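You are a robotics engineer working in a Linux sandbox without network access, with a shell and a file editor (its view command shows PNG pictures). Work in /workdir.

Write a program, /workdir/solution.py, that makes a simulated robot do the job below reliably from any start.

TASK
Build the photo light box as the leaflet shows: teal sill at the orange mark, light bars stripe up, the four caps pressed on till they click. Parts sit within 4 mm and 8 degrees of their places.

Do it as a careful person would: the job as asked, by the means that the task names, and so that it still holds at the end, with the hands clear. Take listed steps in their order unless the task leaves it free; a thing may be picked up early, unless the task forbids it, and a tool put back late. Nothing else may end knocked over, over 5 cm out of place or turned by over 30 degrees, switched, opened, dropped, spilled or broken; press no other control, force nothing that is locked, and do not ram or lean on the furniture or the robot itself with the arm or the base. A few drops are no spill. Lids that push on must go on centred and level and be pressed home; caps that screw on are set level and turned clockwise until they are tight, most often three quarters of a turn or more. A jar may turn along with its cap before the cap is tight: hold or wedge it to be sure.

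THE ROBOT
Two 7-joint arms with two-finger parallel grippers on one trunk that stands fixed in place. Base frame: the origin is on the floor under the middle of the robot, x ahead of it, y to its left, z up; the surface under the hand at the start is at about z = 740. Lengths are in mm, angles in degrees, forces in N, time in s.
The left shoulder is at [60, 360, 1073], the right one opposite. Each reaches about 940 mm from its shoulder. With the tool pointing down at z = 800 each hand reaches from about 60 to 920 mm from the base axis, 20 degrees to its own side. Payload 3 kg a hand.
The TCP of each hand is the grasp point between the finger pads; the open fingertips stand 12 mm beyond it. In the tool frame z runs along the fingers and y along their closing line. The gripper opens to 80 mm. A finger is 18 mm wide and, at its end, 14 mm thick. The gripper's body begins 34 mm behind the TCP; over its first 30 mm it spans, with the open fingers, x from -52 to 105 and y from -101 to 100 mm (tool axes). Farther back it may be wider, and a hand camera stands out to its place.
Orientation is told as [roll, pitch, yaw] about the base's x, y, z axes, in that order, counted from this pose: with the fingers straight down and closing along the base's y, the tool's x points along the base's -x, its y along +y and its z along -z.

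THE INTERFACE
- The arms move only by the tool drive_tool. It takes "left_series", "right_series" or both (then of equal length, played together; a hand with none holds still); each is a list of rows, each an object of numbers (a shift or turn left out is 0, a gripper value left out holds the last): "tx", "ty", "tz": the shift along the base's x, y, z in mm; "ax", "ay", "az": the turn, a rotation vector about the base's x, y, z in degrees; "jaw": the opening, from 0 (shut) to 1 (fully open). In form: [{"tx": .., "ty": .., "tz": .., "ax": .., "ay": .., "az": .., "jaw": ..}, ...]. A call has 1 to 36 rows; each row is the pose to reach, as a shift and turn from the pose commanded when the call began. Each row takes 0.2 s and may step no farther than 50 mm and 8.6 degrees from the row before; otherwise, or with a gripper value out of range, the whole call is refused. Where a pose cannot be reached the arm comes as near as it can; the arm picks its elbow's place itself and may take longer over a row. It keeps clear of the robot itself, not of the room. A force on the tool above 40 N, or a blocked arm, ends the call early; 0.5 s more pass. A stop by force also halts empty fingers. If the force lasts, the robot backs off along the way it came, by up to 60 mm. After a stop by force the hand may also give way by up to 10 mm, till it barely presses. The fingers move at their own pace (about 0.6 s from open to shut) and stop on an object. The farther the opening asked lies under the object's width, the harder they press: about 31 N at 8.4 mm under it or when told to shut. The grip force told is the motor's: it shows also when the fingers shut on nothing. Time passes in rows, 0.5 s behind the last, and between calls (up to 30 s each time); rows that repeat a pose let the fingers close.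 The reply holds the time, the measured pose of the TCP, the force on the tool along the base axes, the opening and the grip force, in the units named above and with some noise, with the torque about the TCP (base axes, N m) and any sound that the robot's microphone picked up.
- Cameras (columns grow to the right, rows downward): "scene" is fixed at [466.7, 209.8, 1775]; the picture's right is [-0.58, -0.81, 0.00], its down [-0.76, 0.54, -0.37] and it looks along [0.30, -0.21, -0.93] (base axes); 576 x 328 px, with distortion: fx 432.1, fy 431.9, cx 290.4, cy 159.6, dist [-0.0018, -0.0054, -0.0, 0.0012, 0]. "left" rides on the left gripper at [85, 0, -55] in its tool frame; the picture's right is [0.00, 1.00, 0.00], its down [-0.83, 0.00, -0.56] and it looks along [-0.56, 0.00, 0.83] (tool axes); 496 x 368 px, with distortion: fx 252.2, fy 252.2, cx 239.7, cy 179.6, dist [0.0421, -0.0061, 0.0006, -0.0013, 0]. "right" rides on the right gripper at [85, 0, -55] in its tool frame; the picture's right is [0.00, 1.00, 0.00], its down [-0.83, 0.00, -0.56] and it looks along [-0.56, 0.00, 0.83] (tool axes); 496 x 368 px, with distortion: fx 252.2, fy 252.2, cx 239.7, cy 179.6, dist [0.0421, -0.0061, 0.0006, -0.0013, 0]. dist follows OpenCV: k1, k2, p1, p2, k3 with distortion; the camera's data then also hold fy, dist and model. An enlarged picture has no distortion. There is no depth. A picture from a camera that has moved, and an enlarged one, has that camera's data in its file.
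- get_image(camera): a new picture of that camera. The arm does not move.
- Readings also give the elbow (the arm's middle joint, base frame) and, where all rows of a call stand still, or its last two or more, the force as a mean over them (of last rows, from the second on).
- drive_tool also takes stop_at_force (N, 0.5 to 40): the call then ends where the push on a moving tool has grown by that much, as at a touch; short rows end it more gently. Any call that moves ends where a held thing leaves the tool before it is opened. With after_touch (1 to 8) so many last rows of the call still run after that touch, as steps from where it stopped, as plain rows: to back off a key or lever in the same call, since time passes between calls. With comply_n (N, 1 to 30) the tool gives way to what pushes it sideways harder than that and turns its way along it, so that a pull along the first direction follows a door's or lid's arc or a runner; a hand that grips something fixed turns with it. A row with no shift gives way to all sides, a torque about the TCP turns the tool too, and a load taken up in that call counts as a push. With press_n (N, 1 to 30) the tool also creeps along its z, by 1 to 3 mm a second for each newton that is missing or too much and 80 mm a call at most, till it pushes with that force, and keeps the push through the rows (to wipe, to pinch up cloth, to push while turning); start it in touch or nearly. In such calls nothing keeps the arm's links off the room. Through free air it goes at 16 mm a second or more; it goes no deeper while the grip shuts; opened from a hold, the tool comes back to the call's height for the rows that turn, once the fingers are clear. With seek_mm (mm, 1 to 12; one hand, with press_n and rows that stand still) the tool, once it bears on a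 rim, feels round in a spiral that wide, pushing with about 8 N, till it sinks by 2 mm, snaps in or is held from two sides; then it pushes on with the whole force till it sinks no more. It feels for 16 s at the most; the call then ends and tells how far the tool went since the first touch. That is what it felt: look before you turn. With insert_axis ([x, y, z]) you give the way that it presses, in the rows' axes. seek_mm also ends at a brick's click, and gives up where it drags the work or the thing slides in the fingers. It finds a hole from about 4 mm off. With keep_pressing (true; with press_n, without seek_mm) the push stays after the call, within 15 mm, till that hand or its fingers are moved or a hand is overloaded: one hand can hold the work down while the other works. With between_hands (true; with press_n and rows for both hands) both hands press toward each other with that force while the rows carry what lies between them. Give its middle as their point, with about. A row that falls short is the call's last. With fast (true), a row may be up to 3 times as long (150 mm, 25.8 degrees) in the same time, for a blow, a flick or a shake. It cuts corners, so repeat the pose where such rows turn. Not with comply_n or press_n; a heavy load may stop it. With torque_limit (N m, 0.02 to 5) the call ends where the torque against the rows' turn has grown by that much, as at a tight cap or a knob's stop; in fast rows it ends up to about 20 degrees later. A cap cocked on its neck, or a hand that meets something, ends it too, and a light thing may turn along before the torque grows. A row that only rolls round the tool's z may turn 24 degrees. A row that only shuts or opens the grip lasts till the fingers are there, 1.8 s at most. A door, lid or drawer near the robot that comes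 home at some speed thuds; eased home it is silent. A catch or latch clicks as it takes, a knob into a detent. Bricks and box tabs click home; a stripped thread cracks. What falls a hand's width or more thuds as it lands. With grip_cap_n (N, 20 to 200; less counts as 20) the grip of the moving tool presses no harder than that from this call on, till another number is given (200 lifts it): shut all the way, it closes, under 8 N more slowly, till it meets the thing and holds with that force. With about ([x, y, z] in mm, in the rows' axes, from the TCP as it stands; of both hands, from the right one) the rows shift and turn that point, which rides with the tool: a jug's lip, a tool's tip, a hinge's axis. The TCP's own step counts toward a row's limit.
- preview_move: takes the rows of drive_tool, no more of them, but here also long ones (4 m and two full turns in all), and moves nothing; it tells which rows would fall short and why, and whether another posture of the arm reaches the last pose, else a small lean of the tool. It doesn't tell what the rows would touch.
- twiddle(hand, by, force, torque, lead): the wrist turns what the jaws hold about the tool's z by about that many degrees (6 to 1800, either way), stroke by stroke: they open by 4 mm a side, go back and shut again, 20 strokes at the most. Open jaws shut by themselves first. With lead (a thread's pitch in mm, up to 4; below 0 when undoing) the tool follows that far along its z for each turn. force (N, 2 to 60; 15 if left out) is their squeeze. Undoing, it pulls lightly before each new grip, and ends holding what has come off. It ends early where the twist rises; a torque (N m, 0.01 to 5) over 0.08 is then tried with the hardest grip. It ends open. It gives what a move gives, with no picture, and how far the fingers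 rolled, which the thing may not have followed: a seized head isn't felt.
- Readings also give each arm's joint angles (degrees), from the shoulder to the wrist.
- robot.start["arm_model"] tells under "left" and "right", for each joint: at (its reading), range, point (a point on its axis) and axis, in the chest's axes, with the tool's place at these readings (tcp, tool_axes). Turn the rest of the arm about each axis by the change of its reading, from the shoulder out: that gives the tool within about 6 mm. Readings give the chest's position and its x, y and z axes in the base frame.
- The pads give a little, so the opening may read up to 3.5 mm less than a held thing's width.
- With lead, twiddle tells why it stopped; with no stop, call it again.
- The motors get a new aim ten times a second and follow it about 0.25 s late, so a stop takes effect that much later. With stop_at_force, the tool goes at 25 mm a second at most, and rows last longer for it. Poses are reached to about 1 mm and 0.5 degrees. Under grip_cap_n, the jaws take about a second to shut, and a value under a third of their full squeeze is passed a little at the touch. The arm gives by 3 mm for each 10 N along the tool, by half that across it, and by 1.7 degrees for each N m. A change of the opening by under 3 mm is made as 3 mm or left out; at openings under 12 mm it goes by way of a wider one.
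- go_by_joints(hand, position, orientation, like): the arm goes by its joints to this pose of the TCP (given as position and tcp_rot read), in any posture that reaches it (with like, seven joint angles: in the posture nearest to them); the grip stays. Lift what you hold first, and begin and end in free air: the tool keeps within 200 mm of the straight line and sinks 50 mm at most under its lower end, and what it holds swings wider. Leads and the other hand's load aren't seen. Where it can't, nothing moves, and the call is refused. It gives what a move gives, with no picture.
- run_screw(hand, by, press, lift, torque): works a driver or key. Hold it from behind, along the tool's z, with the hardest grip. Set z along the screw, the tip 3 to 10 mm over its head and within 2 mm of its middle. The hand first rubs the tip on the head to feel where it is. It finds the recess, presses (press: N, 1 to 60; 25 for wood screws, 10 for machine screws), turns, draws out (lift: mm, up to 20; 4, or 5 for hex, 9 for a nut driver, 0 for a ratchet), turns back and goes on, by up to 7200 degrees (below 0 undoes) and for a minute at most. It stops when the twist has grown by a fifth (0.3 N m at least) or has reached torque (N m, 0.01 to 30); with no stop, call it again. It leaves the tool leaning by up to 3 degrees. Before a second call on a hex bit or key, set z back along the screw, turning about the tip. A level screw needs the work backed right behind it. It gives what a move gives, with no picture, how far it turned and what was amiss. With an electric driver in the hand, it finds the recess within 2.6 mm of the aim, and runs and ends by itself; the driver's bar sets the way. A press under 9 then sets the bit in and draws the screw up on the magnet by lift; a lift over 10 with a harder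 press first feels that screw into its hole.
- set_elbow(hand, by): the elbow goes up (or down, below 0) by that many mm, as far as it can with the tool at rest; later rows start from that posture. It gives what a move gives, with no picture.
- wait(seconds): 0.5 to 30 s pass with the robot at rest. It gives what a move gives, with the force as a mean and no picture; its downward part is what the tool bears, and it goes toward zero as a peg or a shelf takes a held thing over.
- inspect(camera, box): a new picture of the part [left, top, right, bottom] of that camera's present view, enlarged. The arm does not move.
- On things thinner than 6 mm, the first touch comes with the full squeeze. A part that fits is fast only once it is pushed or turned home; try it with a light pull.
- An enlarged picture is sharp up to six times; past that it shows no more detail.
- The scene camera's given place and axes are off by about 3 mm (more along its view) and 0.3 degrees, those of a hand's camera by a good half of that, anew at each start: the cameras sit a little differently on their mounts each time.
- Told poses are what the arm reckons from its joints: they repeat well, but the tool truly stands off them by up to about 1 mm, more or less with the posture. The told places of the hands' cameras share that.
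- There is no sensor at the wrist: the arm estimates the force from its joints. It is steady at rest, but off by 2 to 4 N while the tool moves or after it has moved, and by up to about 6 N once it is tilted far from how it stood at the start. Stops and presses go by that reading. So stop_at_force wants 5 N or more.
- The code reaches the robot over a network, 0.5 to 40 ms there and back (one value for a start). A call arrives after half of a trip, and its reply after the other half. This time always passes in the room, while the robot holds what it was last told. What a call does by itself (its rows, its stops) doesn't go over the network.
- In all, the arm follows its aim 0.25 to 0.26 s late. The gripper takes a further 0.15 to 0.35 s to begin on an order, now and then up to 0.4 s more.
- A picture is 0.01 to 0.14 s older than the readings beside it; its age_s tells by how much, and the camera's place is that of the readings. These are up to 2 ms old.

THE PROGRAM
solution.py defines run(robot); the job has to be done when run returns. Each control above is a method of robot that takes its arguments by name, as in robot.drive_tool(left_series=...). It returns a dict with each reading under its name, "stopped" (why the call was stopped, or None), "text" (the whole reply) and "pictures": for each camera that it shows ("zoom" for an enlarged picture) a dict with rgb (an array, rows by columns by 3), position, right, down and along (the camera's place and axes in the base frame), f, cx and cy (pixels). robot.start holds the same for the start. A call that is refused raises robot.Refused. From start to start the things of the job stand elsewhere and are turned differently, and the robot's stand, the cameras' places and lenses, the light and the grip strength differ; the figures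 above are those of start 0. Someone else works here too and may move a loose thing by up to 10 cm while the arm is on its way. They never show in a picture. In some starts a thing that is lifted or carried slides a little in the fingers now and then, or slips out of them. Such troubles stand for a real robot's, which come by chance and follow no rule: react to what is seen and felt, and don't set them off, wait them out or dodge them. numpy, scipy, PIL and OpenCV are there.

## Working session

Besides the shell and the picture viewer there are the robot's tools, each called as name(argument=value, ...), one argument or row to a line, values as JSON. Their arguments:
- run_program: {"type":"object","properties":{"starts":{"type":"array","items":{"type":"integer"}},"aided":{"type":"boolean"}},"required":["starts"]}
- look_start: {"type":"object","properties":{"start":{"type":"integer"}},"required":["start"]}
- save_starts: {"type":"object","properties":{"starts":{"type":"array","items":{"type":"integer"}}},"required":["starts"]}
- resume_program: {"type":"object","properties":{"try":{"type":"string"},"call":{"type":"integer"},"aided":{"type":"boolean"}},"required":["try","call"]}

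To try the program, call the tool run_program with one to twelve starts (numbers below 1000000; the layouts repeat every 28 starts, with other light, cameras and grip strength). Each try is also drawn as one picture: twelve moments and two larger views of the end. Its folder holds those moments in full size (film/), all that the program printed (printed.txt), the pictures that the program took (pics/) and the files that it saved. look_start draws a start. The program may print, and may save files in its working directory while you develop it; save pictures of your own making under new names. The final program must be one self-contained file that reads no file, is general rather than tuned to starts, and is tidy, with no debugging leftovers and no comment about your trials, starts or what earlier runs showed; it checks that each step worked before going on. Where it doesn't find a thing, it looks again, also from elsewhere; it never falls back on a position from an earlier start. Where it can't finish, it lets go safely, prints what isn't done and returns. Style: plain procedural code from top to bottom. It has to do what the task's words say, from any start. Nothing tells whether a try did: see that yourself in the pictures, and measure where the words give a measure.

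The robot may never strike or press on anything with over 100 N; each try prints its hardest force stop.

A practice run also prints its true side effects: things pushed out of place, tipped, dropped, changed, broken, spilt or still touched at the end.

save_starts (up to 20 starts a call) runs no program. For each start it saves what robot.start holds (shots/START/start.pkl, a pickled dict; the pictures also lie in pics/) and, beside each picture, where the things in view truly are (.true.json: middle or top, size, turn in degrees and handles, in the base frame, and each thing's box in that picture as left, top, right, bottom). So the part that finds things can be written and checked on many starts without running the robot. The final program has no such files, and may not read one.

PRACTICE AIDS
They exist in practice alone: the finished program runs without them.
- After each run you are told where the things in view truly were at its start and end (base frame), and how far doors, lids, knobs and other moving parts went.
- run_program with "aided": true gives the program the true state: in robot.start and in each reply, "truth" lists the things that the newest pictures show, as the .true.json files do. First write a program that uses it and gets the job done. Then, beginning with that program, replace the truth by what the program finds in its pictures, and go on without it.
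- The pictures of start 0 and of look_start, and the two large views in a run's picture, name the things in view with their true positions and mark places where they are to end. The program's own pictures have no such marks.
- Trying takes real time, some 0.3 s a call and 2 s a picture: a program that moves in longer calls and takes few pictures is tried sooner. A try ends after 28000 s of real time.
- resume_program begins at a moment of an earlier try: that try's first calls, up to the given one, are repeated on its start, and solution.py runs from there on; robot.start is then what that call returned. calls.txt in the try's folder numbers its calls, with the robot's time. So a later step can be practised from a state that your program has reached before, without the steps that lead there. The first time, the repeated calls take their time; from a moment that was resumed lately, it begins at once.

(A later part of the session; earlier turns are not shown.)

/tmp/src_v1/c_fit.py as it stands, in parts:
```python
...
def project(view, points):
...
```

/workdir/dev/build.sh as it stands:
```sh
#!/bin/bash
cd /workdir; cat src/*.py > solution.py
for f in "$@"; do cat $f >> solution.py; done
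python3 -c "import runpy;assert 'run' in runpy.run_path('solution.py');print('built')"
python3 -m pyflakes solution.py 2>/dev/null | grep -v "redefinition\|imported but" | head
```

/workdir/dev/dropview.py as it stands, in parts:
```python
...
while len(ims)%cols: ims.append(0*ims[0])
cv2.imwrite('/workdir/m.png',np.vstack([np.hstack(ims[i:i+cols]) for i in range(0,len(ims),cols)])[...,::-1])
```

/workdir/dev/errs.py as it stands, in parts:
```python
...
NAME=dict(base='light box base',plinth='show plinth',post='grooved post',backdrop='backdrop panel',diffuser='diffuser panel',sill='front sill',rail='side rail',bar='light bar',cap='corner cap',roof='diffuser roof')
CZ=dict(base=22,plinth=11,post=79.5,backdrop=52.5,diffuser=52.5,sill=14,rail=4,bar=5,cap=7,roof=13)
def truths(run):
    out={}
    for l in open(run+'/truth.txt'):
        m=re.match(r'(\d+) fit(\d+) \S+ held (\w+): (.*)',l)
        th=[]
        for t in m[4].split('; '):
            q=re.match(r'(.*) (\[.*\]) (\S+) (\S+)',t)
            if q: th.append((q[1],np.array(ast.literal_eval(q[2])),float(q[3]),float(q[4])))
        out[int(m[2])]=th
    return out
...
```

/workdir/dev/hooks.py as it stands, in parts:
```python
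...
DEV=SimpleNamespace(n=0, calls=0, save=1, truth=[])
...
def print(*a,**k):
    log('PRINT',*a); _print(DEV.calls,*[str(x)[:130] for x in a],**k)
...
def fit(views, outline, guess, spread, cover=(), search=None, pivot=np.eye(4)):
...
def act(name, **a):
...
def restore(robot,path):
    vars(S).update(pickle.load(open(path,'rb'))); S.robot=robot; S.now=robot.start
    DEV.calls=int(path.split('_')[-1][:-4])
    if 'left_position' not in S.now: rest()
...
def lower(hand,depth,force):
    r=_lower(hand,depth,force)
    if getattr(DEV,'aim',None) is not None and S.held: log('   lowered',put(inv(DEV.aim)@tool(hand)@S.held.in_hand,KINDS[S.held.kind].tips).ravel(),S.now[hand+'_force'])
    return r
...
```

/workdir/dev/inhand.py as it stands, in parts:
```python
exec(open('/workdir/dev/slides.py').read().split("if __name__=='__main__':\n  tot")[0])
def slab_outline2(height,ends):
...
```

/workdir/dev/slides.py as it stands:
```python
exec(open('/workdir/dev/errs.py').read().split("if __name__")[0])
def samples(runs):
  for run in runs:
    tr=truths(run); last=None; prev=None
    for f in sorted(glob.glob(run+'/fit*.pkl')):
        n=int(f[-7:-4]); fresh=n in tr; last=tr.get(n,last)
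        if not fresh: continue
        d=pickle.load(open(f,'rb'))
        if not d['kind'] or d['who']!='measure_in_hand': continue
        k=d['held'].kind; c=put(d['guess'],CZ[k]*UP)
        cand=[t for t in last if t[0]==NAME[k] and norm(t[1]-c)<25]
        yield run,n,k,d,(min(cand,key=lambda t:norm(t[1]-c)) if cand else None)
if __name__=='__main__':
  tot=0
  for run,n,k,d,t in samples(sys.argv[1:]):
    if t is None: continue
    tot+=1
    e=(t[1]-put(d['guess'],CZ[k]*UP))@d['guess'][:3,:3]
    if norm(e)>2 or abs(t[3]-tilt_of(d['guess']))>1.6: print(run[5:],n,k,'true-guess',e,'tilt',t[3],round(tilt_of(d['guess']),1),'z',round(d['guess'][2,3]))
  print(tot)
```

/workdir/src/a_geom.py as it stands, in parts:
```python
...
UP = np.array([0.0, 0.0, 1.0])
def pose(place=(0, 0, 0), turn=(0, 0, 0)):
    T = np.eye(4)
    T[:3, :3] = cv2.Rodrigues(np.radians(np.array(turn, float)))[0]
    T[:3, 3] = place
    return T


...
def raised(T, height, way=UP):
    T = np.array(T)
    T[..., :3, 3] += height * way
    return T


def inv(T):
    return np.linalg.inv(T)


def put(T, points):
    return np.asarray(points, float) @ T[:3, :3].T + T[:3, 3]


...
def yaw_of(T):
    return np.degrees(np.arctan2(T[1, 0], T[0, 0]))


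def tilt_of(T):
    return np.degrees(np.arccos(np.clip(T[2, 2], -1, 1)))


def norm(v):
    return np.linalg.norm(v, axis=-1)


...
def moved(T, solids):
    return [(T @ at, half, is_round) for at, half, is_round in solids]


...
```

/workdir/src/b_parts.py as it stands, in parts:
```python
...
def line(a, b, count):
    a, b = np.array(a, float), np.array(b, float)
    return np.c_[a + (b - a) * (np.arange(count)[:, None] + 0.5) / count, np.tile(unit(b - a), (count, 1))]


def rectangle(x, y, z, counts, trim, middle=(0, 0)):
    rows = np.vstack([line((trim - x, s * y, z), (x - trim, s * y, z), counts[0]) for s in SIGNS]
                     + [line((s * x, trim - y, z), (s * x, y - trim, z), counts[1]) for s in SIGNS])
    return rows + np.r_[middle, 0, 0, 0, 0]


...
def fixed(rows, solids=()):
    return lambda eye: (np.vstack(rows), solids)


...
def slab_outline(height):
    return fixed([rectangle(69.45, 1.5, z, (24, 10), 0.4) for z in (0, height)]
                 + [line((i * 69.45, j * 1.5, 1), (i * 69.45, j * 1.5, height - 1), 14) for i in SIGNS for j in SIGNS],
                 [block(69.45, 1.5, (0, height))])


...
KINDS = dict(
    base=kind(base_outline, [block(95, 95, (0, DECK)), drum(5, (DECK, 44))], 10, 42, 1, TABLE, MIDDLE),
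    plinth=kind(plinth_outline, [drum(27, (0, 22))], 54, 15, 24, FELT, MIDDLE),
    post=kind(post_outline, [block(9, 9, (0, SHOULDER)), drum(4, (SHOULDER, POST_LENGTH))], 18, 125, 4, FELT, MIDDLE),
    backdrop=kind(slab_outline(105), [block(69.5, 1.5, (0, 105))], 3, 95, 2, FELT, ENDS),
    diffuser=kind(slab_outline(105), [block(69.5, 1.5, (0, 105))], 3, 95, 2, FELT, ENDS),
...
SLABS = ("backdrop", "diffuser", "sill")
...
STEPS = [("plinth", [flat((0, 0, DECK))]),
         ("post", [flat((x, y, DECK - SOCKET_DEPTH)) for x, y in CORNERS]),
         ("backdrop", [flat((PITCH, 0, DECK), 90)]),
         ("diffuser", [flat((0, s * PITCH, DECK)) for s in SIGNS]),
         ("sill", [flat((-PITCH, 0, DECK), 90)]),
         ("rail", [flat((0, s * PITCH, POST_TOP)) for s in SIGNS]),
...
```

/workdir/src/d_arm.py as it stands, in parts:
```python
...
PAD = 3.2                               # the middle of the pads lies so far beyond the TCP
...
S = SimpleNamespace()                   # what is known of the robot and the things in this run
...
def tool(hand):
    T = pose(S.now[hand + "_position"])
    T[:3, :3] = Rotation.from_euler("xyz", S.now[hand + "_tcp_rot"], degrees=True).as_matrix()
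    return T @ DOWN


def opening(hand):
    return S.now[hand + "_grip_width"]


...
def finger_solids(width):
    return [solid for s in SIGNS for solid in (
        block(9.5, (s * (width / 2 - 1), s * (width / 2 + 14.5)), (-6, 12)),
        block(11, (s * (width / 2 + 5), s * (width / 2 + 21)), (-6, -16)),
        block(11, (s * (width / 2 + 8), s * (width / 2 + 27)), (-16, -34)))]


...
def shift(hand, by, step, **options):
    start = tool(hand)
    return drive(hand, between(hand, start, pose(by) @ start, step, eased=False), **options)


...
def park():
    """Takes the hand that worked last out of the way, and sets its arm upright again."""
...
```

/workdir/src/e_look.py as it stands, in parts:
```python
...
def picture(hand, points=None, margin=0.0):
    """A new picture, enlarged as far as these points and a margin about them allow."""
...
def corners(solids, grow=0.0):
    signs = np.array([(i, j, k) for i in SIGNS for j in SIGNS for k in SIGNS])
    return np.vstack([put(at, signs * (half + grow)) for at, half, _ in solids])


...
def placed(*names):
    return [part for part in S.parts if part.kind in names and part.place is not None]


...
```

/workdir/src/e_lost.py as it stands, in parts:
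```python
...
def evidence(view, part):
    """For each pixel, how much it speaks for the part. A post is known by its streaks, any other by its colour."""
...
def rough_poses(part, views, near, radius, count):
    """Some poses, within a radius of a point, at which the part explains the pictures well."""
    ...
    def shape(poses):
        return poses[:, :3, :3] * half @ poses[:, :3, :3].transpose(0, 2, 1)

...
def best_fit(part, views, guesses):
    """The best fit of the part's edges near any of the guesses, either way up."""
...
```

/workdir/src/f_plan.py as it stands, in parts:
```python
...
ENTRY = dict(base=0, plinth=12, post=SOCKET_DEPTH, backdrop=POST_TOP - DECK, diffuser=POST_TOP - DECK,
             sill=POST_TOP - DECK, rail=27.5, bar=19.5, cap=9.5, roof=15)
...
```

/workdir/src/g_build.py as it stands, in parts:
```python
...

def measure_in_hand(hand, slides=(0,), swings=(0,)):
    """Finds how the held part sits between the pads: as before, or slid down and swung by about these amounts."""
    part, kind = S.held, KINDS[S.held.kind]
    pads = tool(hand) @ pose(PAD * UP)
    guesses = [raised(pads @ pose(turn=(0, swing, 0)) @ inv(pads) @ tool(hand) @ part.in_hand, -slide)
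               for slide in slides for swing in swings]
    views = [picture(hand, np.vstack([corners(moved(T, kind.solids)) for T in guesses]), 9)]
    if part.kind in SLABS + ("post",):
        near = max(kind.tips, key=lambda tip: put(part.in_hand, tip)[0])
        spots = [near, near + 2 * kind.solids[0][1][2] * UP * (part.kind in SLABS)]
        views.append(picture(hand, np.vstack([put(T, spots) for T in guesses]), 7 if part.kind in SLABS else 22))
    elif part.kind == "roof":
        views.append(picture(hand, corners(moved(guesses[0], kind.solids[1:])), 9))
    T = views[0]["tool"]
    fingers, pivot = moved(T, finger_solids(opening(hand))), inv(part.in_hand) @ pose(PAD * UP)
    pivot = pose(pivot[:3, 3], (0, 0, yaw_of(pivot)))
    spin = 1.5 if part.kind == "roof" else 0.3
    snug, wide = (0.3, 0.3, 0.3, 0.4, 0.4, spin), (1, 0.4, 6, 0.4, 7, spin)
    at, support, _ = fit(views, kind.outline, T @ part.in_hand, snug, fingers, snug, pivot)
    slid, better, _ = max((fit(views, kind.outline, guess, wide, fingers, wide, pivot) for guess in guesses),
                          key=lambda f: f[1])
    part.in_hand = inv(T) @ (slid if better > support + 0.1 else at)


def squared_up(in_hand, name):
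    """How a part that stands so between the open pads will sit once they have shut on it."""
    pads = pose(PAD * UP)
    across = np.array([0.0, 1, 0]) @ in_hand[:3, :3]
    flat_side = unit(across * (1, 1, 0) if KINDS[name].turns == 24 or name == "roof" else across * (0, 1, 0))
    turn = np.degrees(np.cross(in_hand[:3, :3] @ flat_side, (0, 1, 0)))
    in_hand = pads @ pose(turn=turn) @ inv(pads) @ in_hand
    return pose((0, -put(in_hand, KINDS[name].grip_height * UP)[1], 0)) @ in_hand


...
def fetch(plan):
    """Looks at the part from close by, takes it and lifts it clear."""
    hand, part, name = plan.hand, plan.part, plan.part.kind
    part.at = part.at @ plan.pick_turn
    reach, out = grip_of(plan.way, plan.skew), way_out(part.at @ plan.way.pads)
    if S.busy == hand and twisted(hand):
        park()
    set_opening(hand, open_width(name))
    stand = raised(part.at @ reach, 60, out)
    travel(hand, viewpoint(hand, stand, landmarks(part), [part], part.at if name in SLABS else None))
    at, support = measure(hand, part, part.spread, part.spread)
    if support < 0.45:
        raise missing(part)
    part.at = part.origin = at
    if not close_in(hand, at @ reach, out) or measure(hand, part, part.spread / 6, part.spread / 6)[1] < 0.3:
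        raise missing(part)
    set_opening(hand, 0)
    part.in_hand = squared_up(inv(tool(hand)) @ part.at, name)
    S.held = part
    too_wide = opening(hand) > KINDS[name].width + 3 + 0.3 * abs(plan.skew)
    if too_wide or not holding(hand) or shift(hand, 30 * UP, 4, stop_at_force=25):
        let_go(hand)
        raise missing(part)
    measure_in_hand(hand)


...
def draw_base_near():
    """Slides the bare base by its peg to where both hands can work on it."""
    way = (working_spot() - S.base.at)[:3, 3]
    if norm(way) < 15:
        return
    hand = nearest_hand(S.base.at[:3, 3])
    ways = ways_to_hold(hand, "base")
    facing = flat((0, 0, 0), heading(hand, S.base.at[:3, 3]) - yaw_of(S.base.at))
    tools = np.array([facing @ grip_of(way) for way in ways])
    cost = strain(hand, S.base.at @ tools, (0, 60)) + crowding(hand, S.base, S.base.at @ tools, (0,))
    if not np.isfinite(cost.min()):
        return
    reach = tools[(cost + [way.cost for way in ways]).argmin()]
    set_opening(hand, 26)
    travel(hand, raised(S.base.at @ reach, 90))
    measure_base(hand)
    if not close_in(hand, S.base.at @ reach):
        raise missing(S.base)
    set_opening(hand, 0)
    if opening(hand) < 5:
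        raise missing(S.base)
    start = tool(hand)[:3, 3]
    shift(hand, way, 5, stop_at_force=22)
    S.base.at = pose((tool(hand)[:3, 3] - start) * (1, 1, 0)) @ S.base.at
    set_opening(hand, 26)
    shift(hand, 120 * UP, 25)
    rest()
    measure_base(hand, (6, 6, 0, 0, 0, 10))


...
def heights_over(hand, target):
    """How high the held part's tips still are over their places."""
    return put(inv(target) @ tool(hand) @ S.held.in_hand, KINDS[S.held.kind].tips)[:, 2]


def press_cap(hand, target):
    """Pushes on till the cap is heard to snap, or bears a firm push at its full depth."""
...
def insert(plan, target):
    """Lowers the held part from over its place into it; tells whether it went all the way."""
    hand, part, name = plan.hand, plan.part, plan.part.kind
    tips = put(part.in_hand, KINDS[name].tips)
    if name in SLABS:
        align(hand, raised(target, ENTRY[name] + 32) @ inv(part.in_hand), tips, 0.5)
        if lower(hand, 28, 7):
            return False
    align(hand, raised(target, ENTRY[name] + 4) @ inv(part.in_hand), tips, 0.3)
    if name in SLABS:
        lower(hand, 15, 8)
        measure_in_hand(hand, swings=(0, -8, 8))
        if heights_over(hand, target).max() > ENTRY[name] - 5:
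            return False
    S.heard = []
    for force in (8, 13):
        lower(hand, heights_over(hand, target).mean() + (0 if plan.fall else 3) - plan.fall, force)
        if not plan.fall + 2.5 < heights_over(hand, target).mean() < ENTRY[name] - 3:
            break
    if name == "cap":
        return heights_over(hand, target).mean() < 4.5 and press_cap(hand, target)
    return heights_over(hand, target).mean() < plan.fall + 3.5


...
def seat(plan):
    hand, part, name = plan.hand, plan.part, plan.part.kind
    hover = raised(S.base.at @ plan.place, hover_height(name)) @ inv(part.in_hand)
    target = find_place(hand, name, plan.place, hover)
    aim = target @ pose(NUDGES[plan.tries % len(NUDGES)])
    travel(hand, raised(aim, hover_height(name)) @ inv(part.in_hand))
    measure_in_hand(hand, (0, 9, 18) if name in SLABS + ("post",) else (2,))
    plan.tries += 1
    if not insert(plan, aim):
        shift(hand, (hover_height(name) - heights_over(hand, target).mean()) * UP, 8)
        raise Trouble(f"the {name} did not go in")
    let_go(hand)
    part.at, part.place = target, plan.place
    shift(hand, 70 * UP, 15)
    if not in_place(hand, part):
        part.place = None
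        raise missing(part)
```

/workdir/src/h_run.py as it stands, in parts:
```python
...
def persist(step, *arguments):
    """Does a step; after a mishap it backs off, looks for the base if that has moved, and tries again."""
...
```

```bash
cd /workdir && grep -n -B14 -A3 "MISS 545\|MISS 556" runs/017_start7/log.txt | cut -c1-170 | head -60; grep -n -B12 -A3 "MISS 215" runs/017_start6/log.txt | cut -c1-170
```

```text
264-   lowered [-0.06  0.49  4.73] [1.1, 2.1, -3.1]
265-   lowered [0.41 0.52 0.93] [0.2, -0.1, 3.7]
266-  fit202 measure sup 0.93 at [565.88  30.35 897.21] d [-1.66  0.28  1.48] [ 0.1  0.  -0. ]
267-== checkpoint cap call 528 t 764.1
268-PLAN cap right 6.1 -10 [ 0.    0.   11.52] 0 0
269-  fit203 measure sup 0.93 at [ 725.22 -278.49  748.23] d [-0.52 -1.    0.2 ] [ 0.02  0.01 -0.  ]
270-  fit204 measure sup 0.77 at [ 725.42 -278.56  748.24] d [ 0.21 -0.07  0.02] [ 0.  0. -0.]
271-  fit205 measure_in_hand sup 0.63 at [ 725.73 -277.83  779.39] d [-0.24  0.04  0.66] [-0.03 -0.11  0.  ]
272-  fit206 measure_in_hand sup 0.64 at [ 725.36 -277.85  779.56] d [0.07 0.04 0.83] [-0.06  0.02  0.  ]
273-  fit207 measure sup 0.86 at [ 551.09 -116.49  745.55] d [ 0.2   0.65 -0.05] [ 0.37 -0.    0.34]
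274-  fit208 measure_in_hand sup 0.71 at [ 549.92 -117.98  929.87] d [0.07 0.02 0.07] [-0.01  0.01 -0.  ]
275-  fit209 measure_in_hand sup 0.72 at [ 549.6  -118.26  930.04] d [0.43 0.02 2.24] [-0.02  0.3  -0.  ]
276-  STOP 544 stopped in row 11 (right hand): the force on the tool changed by as much as was asked
277-   lowered [0.84 0.24 7.63] [0.3, 2.6, -2.4]
278:   MISS 545
279-PRINT Trying again: the cap did not go in.
280-  fit210 measure sup 0.86 at [ 551.98 -116.12  745.53] d [ 0.26  0.64 -0.04] [-0.08 -0.27 -0.01]
281-  fit211 measure_in_hand sup 0.71 at [ 550.05 -117.5   930.4 ] d [ 0.07 -0.    0.04] [-0.01  0.01 -0.  ]
282-  fit212 measure_in_hand sup 0.73 at [ 549.77 -117.75  930.55] d [ 0.39 -0.    2.19] [-0.02  0.31 -0.  ]
283-  STOP 555 stopped in row 11 (right hand): the force on the tool changed by as much as was asked
284-   lowered [ 0.78 -0.33  7.57] [0.4, 1.0, -3.3]
285:   MISS 556
286-PRINT Trying again: the cap did not go in.
287-  fit213 measure sup 0.88 at [ 552.66 -116.31  745.55] d [0.35 0.12 0.01] [-0.1  -0.16 -0.04]
288-  fit214 measure_in_hand sup 0.56 at [ 550.5  -115.88  930.71] d [-0.08 -0.1   0.3 ] [-0.11 -0.23 -0.  ]
97-  fit83 measure sup 0.82 at [ 905.38 -198.66  748.16] d [ 0.92 -0.67  0.1 ] [ 0.02 -0.03  0.02]
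98-  fit84 measure sup 0.80 at [ 905.88 -198.79  748.18] d [ 0.5  -0.12  0.02] [-0.    0.    0.03]
99-  fit85 measure_in_hand sup 0.81 at [ 904.62 -198.76  778.31] d [0.09 0.25 0.24] [-0.32 -0.49  0.05]
100-  fit86 measure_in_hand sup 0.84 at [ 904.28 -198.76  778.7 ] d [-0.63  0.24  0.64] [-0.3  -0.55  0.03]
101-  fit87 measure sup 0.93 at [701.48   3.72 740.07] d [-2.68 -0.82  0.01] [-0.01  0.07  0.54]
102-  fit88 find_place sup 0.77 at [701.43   3.76 740.06] d [ 0.06 -0.03 -0.  ] [-0.  0.  0.]
103-  fit89 measure_in_hand sup 0.79 at [614.17 -55.99 797.49] d [-0.01 -0.06  0.26] [ 0.09 -0.35 -0.01]
104-  fit90 measure_in_hand sup 0.82 at [614.75 -56.15 797.59] d [-0.8  -0.05  0.37] [ 0.11 -0.08  0.03]
105-  fit91 measure_in_hand sup 0.71 at [617.16 -56.64 793.35] d [-0.25 -0.09  5.08] [ 0.15  1.31 -0.02]
106-  fit92 measure_in_hand sup 0.59 at [622.19 -57.33 786.61] d [-0.18 -0.1   7.09] [0.06 3.67 0.03]
107-  STOP 214 stopped in row 9 (right hand): the force on the tool changed by as much as was asked
108-   lowered [ 0.4   0.08 26.52] [1.0, 0.5, -0.5]
109:   MISS 215
110-PRINT Trying again: the post did not go in.
111-  fit93 measure sup 0.92 at [701.6    3.45 740.05] d [-0.12  0.22 -0.01] [ 0.03  0.05 -0.07]
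112-  fit94 find_place sup 0.74 at [701.53   3.62 740.06] d [ 0.09 -0.15 -0.  ] [-0.  0.  0.]
```

```bash
cd /workdir && cat > dev/corner.py <<'EOF'
exec(open('/workdir/dev/slides.py').read().split("if __name__=='__main__':\n  tot")[0])
ims=[]
for run,n,k,d,t in samples(sys.argv[1:]):
    if k not in SLABS or d['guess'][2,3]<850: continue
    v=dict(d['views'][1],image=d['views'][1]['image'].astype(np.float32)); g=d['guess']; h=2*KINDS[k].solids[0][1][2]
    tip=max(KINDS[k].tips,key=lambda tip:put(inv(v['tool'])@g,tip)[0])+h*UP
    e=fixed([line(tip-(0,1.2,0),tip+(0,1.2,0),20)]); o=[]
    for dz in (0,6,-6,11,-11):
        o.append(fit([v],e,raised(g,dz),(0.4,0.3,0.4,0,0,0))[1])
    print(run[5:],n,k[:4],round(g[2,3]),np.array(o)*100,None if t is None else t[3])
EOF
OMP_NUM_THREADS=1 python3 dev/corner.py runs/017_start{4,6,18,7}
```

```text
017_start4 97 back 923 [99.4 11.   9.6  0.   3.2] 1.0
017_start4 101 back 866 [100.   42.9  15.9  53.3  13.1] 0.0
017_start4 112 diff 924 [98.7 15.4  4.9  0.   0. ] 0.0
017_start4 116 diff 866 [99.2  4.1  0.   0.   0. ] 0.0
017_start4 122 diff 924 [97.   4.2  4.   0.   0. ] 3.0
017_start4 126 diff 867 [97.4  1.3  0.   3.5  0. ] 2.0
017_start4 137 diff 924 [98.   0.   0.   0.   0.2] 1.0
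017_start4 141 diff 866 [98.5  0.   0.   0.   0. ] 0.0
017_start4 152 sill 923 [100.    0.   98.1   0.    0. ] 1.0
017_start4 156 sill 866 [91.6 93.1 63.9 26.8  0. ] 1.0
017_start6 106 back 923 [99.9  0.   2.3  0.   2.3] 1.0
017_start6 110 back 867 [100.    0.4   2.9   0.    2.9] 1.0
017_start6 121 diff 924 [98.   0.   0.   0.   0.2] 0.0
017_start6 125 diff 867 [97.6  0.   0.   0.   0. ] 1.0
017_start6 136 diff 924 [ 0.   0.  93.5  0.   0. ] 0.0
017_start6 140 diff 867 [87.2  0.   0.1  0.   0. ] 1.0
017_start6 151 sill 924 [99.5 99.3 99.2 98.5  0. ] 0.0
017_start6 155 sill 868 [99.9 99.6 99.7 88.8 76.6] 0.0
017_start6 161 sill 924 [99.3 99.4 99.8 99.4 99.7] 5.0
017_start6 165 sill 867 [99.6 94.8 99.5 94.3 99.6] 5.0
017_start18 105 back 923 [100.    1.3   8.6   0.    1.8] 0.0
017_start18 109 back 867 [100.    3.3   2.2  15.1   3.3] 0.0
017_start18 121 diff 924 [99.9  0.   0.   0.   0.3] 0.0
017_start18 125 diff 867 [99.8  0.   0.9  0.   1.3] 0.0
017_start18 136 diff 923 [99.5  0.   0.3  0.   1.9] 0.0
017_start18 140 diff 867 [99.9  0.   1.7  0.   3.2] 0.0
017_start18 151 sill 924 [100.   99.    0.2   0.    0. ] 0.0
017_start18 155 sill 867 [81.6 95.5 76.6 12.2  0. ] 1.0
017_start18 161 sill 924 [22.8 30.1 17.5 37.8 11.9] 11.0
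017_start18 165 sill 867 [98.5 98.5 98.7 98.4 98.7] 11.0
017_start7 89 back 923 [100.   19.6   9.1   0.    0.8] 0.0
017_start7 93 back 866 [98.9 10.3  9.9  1.3  6.7] 1.0
017_start7 104 diff 923 [99.7  0.   0.   0.   0.1] 0.0
017_start7 108 diff 867 [99.   0.   0.7  0.   0.6] 0.0
017_start7 119 diff 923 [96.3  0.   0.   0.   0. ] 1.0
017_start7 123 diff 867 [99.2  0.   1.4  0.   0.1] 1.0
017_start7 134 sill 924 [100.   98.8   0.    0.    0. ] 0.0
017_start7 138 sill 867 [86.3 84.2 56.9  0.   1.5] 1.0
```

```bash
cd /workdir && python3 - <<'EOF'
import re
def sub(path, old, new):
    s=open(path).read(); assert s.count(old)==1,(path,old,s.count(old)); open(path,'w').write(s.replace(old,new))
sub('src/b_parts.py','rectangle(69.45, 1.5, z, (24, 10), 0.4)','rectangle(69.45, 1.5, z, (24, 30), 0.4)')
g='src/g_build.py'
s=open(g).read()
a=s.index('def measure_in_hand'); b=s.index('def squared_up')
s=s[:a]+'''def near_tip(part):
    """The tip of the held part that is nearest to the hand's camera."""
    return max(KINDS[part.kind].tips, key=lambda tip: put(part.in_hand, tip)[0])


def measure_in_hand(hand, slides):
    """Finds how the held part sits between the pads: as before, or slid down by about one of these amounts."""
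    part, kind = S.held, KINDS[S.held.kind]
    guesses = [raised(tool(hand) @ part.in_hand, -slide) for slide in slides]
    views = [picture(hand, np.vstack([corners(moved(T, kind.solids)) for T in guesses]), 9)]
    if part.kind in SLABS + ("post",):
        spots = [near_tip(part), near_tip(part) + 2 * kind.solids[0][1][2] * UP * (part.kind in SLABS)]
        views.append(picture(hand, np.vstack([put(T, spots) for T in guesses]), 8 if part.kind in SLABS else 22))
    elif part.kind == "roof":
        views.append(picture(hand, corners(moved(guesses[0], kind.solids[1:])), 9))
    T = views[0]["tool"]
    fingers, pivot = moved(T, finger_solids(opening(hand))), inv(part.in_hand) @ pose(PAD * UP)
    pivot = pose(pivot[:3, 3], (0, 0, yaw_of(pivot)))
    spin, swing = 1.5 if part.kind == "roof" else 0.3, 1 if part.kind in SLABS else 5
    snug = (0.9, 0.3, 0.6, 0.4, 0.4, spin) if part.kind in SLABS else (0.3, 0.3, 0.3, 0.4, 0.4, spin)
    wide = (1, 0.4, 6, 0.4, swing, spin)
    at, support, _ = fit(views, kind.outline, T @ part.in_hand, snug, fingers, snug, pivot)
    slid, better, _ = max((fit(views, kind.outline, guess, wide, fingers, wide, pivot) for guess in guesses),
                          key=lambda f: f[1])
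    part.in_hand = inv(T) @ (slid if better > support + (0.05 if part.kind in SLABS else 0.1) else at)


def corner_seen(hand):
    """How well the upper corner of the held plate is seen where it should be; it is not if the plate has swung."""
    corner = near_tip(S.held) + 2 * KINDS[S.held.kind].solids[0][1][2] * UP
    at, edge = tool(hand) @ S.held.in_hand, line(corner - (0, 1.2, 0), corner + (0, 1.2, 0), 20)
    return fit([picture(hand, put(at, [corner]), 7)], fixed([edge]), at, (0.4, 0.3, 0.4, 0, 0, 0))[1]


'''+s[b:]
open(g,'w').write(s)
sub(g,"    measure_in_hand(hand)\n","    measure_in_hand(hand, (2,))\n")
sub(g,'''    start = tool(hand)[:3, 3]
    shift(hand, way, 5, stop_at_force=22)
''','''    shift(hand, 3 * UP, 2)
    start = tool(hand)[:3, 3]
    for _ in range(4):
        if not shift(hand, start + way - tool(hand)[:3, 3], 2.5, stop_at_force=16):
            break
''')
sub(g,'''        lower(hand, 15, 8)
        measure_in_hand(hand, swings=(0, -8, 8))
        if heights_over(hand, target).max() > ENTRY[name] - 5:
            return False
    S.heard = []
    for force in (8, 13):
        lower(hand, heights_over(hand, target).mean() + (0 if plan.fall else 3) - plan.fall, force)
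        if not plan.fall + 2.5 < heights_over(hand, target).mean() < ENTRY[name] - 3:
            break
    if name == "cap":
        return heights_over(hand, target).mean() < 4.5 and press_cap(hand, target)
    return heights_over(hand, target).mean() < plan.fall + 3.5
''','''        before = corner_seen(hand)
        lower(hand, 15, 8)
        if plan.tries < 4 and corner_seen(hand) < before - 0.5:
            return False
    S.heard = []
    for force in (8, 13):
        lower(hand, heights_over(hand, target).mean() + (0 if plan.fall else 3) - plan.fall, force)
        if not plan.fall + 2.5 < heights_over(hand, target).mean() < ENTRY[name] - (1 if name == "cap" else 3):
            break
    if name == "cap":
        if heights_over(hand, target).mean() > 4.5:
            act("drive_tool", **{hand + "_series": [{}] * 2}, press_n=12, seek_mm=3, insert_axis=[0, 0, -1])
        return heights_over(hand, target).mean() < 4.5 and press_cap(hand, target)
    return heights_over(hand, target).mean() < plan.fall + (15 if name in SLABS + ("post",) else 3.5)
''')
sub(g,'measure_in_hand(hand, (0, 9, 18) if name in SLABS + ("post",) else (2,))','measure_in_hand(hand, (5, 14) if name in SLABS + ("post",) else (2,))')
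EOF
cat > dev/x8.py <<'EOF'
DEV.save=1
def job(robot):
    restore(robot,'/workdir/runs/017_start7/state_528.pkl')
    global NUDGES
    NUDGES=[(1.6,1.2,0)]+NUDGES
    for name,places in STEPS[-2:]:
        for place in sorted(places,key=lambda place:-norm((S.base.at@place)[:2,3]))[len(placed(name)):]:
            persist(install,name,place)
        NUDGES=NUDGES[1:]
    park()
EOF
cat dev/resume.txt; tail -3 runs/017_start7/calls.txt; dev/build.sh dev/hooks.py dev/x8.py
```

```text
/workdir/runs/009_start7/state_443.pkl cap roof
613 875.8 s wait
614 875.8 s inspect
615 879.7 s drive_tool
built
```

resume_program(
  try="017_start7",
  call=528,
  aided=true,
)

```text
start 7: the program ran to its end; ended at 837 s after 51 calls; force stops 0; side effects: none; picture: runs/020_start7/film.png
truly, at the start (base frame, mm): light box base middle [764.0, -91.0, 762.0], turned -92.0 degrees; show plinth middle [578.0, 97.0, 759.0], turned 112.0 degrees; grooved post middle [829.0, 71.0, 827.0], turned -96.0 degrees; grooved post middle [856.0, -262.0, 827.0], turned -91.0 degrees; grooved post middle [759.0, 78.0, 827.0], turned -96.0 degrees; grooved post middle [786.0, -261.0, 827.0], turned -91.0 degrees; backdrop panel middle [848.0, 237.0, 800.0], turned -96.0 degrees; diffuser panel middle [793.0, 242.0, 800.0], turned -96.0 degrees; diffuser panel middle [739.0, 248.0, 800.0], turned -96.0 degrees; front sill middle [687.0, 253.0, 762.0], turned -96.0 degrees; side rail middle [637.0, 237.0, 760.0], turned -96.0 degrees; light bar middle [646.0, -370.0, 761.0], turned -91.0 degrees; side rail middle [585.0, 242.0, 760.0], turned -96.0 degrees; light bar middle [594.0, -369.0, 761.0], turned -91.0 degrees; diffuser roof middle [810.0, -418.0, 761.0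], turned -91.0 degrees; corner cap middle [725.0, -279.0, 755.0], turned 95.0 degrees
truly, at the end (base frame, mm): light box base middle [632.0, -53.0, 762.0], turned -97.0 degrees; show plinth middle [632.0, -53.0, 783.0], turned 74.0 degrees; grooved post middle [549.0, -119.0, 825.0], turned -97.0 degrees; grooved post middle [566.0, 30.0, 825.0], turned -97.0 degrees; grooved post middle [715.0, 12.0, 825.0], turned -97.0 degrees; backdrop panel middle [707.0, -62.0, 824.0], turned -97.0 degrees; diffuser panel middle [624.0, -128.0, 824.0], turned -7.0 degrees; diffuser panel middle [641.0, 22.0, 824.0], turned -7.0 degrees; front sill middle [558.0, -44.0, 786.0], turned -97.0 degrees; side rail middle [623.0, -128.0, 882.0], turned -7.0 degrees; light bar middle [558.0, -45.0, 891.0], turned 84.0 degrees; side rail middle [641.0, 21.0, 882.0], turned -7.0 degrees; light bar middle [706.0, -62.0, 891.0], turned 83.0 degrees; diffuser roof middle [632.0, -52.0, 894.0], turned -97.0 degrees; corner cap middle [549.0, -119.0, 903.0], turned 136.0 degrees; corner cap middle [566.0, 30.0, 903.0], turned -58.0 degrees
```

```bash
cd /workdir && grep -v "  fit" runs/020_start7/log.txt | cut -c1-200; grep -A12 "^544\|^545" runs/020_start7/joints.txt | head -0; awk '{print}' runs/020_start7/joints.txt | sed -n 8,18p | cut -c1-200
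```

```text
PLAN cap right 6.1 -10 [ 0.    0.   11.52] 0 0
  STOP 544 stopped in row 9 (right hand): the force on the tool changed by as much as was asked
   lowered [-0.65 -0.42  7.66] [0.4, 1.1, -1.3]
  STOP 545 stopped in row 10 (right hand): the force on the tool changed by as much as was asked
   lowered [ 0.12 -0.88  5.56] [0.6, 1.3, -0.5]
  STOP 546 stopped in row 2 (right hand): it sank and bears again, or is held from two sides
  TEXT 546 heard: snap
== checkpoint cap call 550 t 797.6
PLAN roof right 0.1 0 [ 0.  0. 20.] 0 0
   lowered [-84.31   0.18   0.49  83.69   0.4    0.57] [-0.9, 0.6, 4.6]
== checkpoint roof call 578 t 833.3
539 wait [547.8, -119.0, 943.7] [0.4, -10.2, 38.1] [8.7, 6.4, 17.1, 134.8, 1.4, 29.2, -13.7] [0.4, 0.9, -1.5] 17.2
541 drive_tool [549.4, -116.2, 944.5] [-0.5, -10.3, 38.7] [9.1, 6.6, 17.0, 134.4, -0.2, 29.1, -12.7] [1.5, 1.2, -1.3] 17.2
543 drive_tool [549.6, -116.3, 922.9] [0.0, -10.3, 38.1] [9.3, 9.3, 16.7, 134.8, -0.9, 26.2, -11.9] [-0.1, 1.7, -1.6] 17.2
544 drive_tool [549.3, -117.0, 917.1] [0.0, -10.3, 38.1] [9.4, 10.0, 16.5, 135.0, -1.2, 25.4, -11.7] [0.4, 1.1, -1.3] 17.2
545 drive_tool [550.2, -116.9, 915.0] [0.1, -10.3, 38.1] [9.4, 10.4, 16.4, 134.9, -1.4, 25.2, -11.6] [0.6, 1.3, -0.5] 17.2
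546 drive_tool [549.0, -116.4, 910.2] [-0.1, -10.9, 38.1] [9.6, 10.8, 16.3, 135.5, -1.9, 23.5, -11.1] [-0.6, 0.3, -2.5] 17.2
547 drive_tool [549.0, -116.4, 910.1] [-0.1, -10.9, 38.1] [9.6, 10.8, 16.3, 135.5, -1.9, 23.5, -11.1] [-0.7, 0.9, -3.5] 32.1
548 drive_tool [549.2, -116.3, 980.0] [-0.1, -10.9, 38.0] [8.8, 2.4, 17.4, 133.6, 2.6, 33.5, -13.9] [0.3, 2.2, -1.4] 32.1
549 wait [548.9, -116.3, 979.8] [-0.1, -10.9, 38.1] [8.8, 2.4, 17.4, 133.6, 2.5, 33.5, -13.9] [-0.1, 2.3, -1.4] 32.1
551 drive_tool [605.6, -66.9, 1030.1] [0.0, 0.3, 28.0] [12.7, 15.0, 16.9, 105.6, -5.0, 60.4, 3.5] [-0.4, -0.4, -1.5] 32.1
552 drive_tool [605.5, -67.0, 1030.2] [0.0, 0.2, 28.0] [12.6, 15.0, 17.0, 105.7, -5.0, 60.3, 3.5] [-0.3, -0.3, -1.6] 80.1
```

```bash
cd /workdir && ls runs/017*/lost*; cat > dev/lostview.py <<'EOF'
exec(open('/workdir/dev/errs.py').read().split('def truths')[0])
def load(f):
    d=pickle.load(open(f,'rb')); st,part=pickle.loads(d['before']); vars(S).update(st)
    d['looks']=[(a,[[dict(v,image=v['image'].astype(np.float32)) for v in vs] for vs in r]) for a,r in d['looks']]
    c=[]
    for t in d['truth']:
        if t['name']==NAME[part.kind] and all(norm(np.subtract(t['centre'],o['centre']))>3 for o in c): c.append(t)
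    d['true']=[t for t in c if all(norm(t['centre']-put(p.at,CZ[p.kind]*UP))>9 for p in S.parts if p is not part and p.kind==part.kind)]
    return d,part
if __name__=='__main__':
    rows=[]
    for f in sys.argv[1:]:
        d,part=load(f); print(f,part.at[:3,3],[(t['centre'],t['yaw'],t['tilt']) for t in d['true']],None if d['found'] is None else d['found'][:3,3],len(d['looks']))
        rows.append(np.hstack([cv2.resize(v['image'].astype(np.uint8),(496,368)) for v in d['looks'][0][1][0]]))
    cv2.imwrite('/workdir/m.png',np.vstack(rows)[...,::-1])
EOF
python3 dev/lostview.py runs/017_start5/lost_390_bar.pkl runs/017_start9/lost*.pkl $(ls runs/017_start16/lost*.pkl | head -1)
```

```text
runs/017_start16/lost_184_plinth.pkl
runs/017_start16/lost_283_plinth.pkl
runs/017_start16/lost_382_plinth.pkl
runs/017_start16/lost_481_plinth.pkl
runs/017_start16/lost_580_plinth.pkl
runs/017_start16/lost_679_plinth.pkl
runs/017_start16/lost_84_plinth.pkl
runs/017_start5/lost_390_bar.pkl
runs/017_start9/lost_507_cap.pkl
runs/017_start5/lost_390_bar.pkl [737.   98.3 916.4] [([757.0, 116.0, 753.0], -50.0, 180)] [789.5 146.3 759.5] 2
runs/017_start9/lost_507_cap.pkl [ 686.7 -453.3  747.8] [] [ 547.1 -136.3  872.5] 6
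runs/017_start16/lost_184_plinth.pkl [661.1 -15.7 809.3] [([682.0, 20.0, 759.0], -85.0, 0)] None 8
```

View /workdir/m.png

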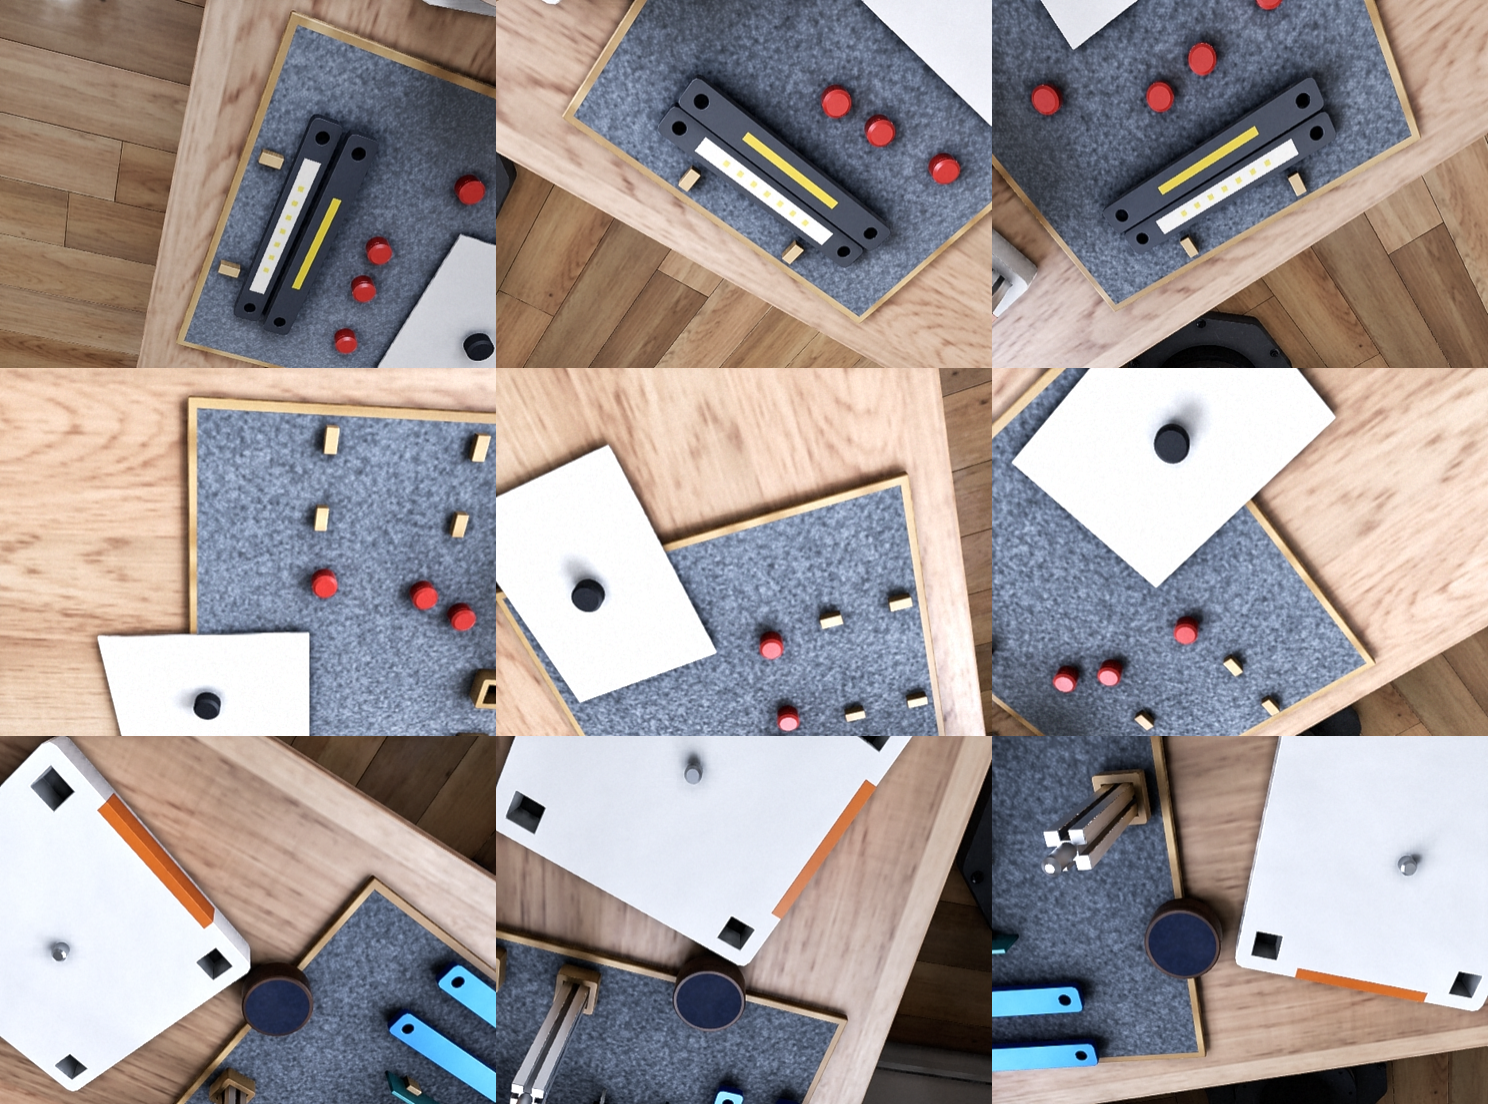

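```bash
cd /workdir && cat > dev/lt2.py <<'EOF'
exec(open('/workdir/dev/lostview.py').read().split("if __name__")[0])
import time
def wire(im,v,T,k,col):
    c=project(v,corners(moved(T,KINDS[k].solids[:1])))
    for i in range(8):
        for b in(1,2,4):
            if not i&b: cv2.line(im,tuple((c[i]*16).astype(int)),tuple((c[i|b]*16).astype(int)),col,1,cv2.LINE_AA,4)
if __name__=='__main__':
  rows=[]
  for f in sys.argv[1:]:
    d,part=load(f); k=part.kind; views=d['looks'][0][1][0]; near=d['looks'][0][0][0]
    Ts=rough_poses(part,views,near,130,3); fs=[best_fit(part,views,[T]) for T in Ts]
    print(f,[(t['centre'],t['tilt']) for t in d['true']])
    for T,(U,s) in zip(Ts,fs): print('  ',put(T,CZ[k]*UP),round(tilt_of(T)),'->',put(U,CZ[k]*UP),round(tilt_of(U)),round(s,2))
    for vs,(U,s) in zip(d['looks'][1][1],fs):
        U,s=best_fit(part,vs,[U]); print('   close',put(U,CZ[k]*UP),round(tilt_of(U)),round(s,2))
    v=views[1]; im=v['image'].astype(np.uint8).copy(); [wire(im,v,U,k,(255,255,0)) for U in Ts]; [wire(im,v,U,k,(0,255,0)) for U,_ in fs]; ev=evidence(v,part); ev=norm(ev)*2-0.5 if ev.ndim==3 else ev
    rows.append(np.hstack([im,cv2.cvtColor(np.clip(ev*127+128,0,255).astype(np.uint8),cv2.COLOR_GRAY2RGB),cv2.resize(d['looks'][1][1][0][0]['image'].astype(np.uint8),im.shape[1::-1])]))
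  cv2.imwrite('/workdir/m.png',np.vstack([cv2.resize(r,(1488,368)) for r in rows])[...,::-1])
EOF
OMP_NUM_THREADS=1 python3 dev/lt2.py runs/017_start5/lost_390_bar.pkl runs/017_start9/lost*.pkl runs/017_start16/lost_84*.pkl
```

```text
runs/017_start5/lost_390_bar.pkl [([757.0, 116.0, 753.0], 180)]
   [781.1 132.6 740. ] 2 -> [778.8 130.4 740.9] 7 0.56
   [781.6 148.4 764.6] 80 -> [784.2 145.7 762.2] 76 0.65
   [782.7 167.7 845. ] 92 -> [783.5 170.9 843.9] 85 0.38
   close [777.7 125.1 739.8] 12 0.58
   close [785.8 143.2 760.6] 78 0.65
   close [786.8 166.6 844.2] 95 0.26
runs/017_start9/lost_507_cap.pkl []
   [ 681.9 -398.3  754.8] 61 -> [ 680.7 -396.3  757.8] 68 0.51
   [ 682.2 -397.4  753.3] 104 -> [ 682.7 -397.7  753.8] 96 0.57
   [ 681.5 -398.4  756.6] 90 -> [ 683.1 -397.4  753.6] 94 0.58
   close [ 678.9 -398.9  759.2] 119 0.35
   close [ 682.9 -397.5  754.1] 95 0.37
   close [ 680.5 -398.3  755.2] 80 0.37
runs/017_start16/lost_84_plinth.pkl [([682.0, 20.0, 759.0], 0)]
   [678.5  14.8 766.5] 94 -> [678.7  17.1 764.6] 97 0.31
   [682.3  13.7 766.2] 87 -> [679.2  18.3 762. ] 101 0.33
   [678.   16.5 767.6] 125 -> [680.1  17.9 764.8] 134 0.42
   close [680.8  20.7 761.3] 101 0.25
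   close [677.4  22.1 756.4] 107 0.24
   close [679.6  21.5 763.9] 35 0.25
```

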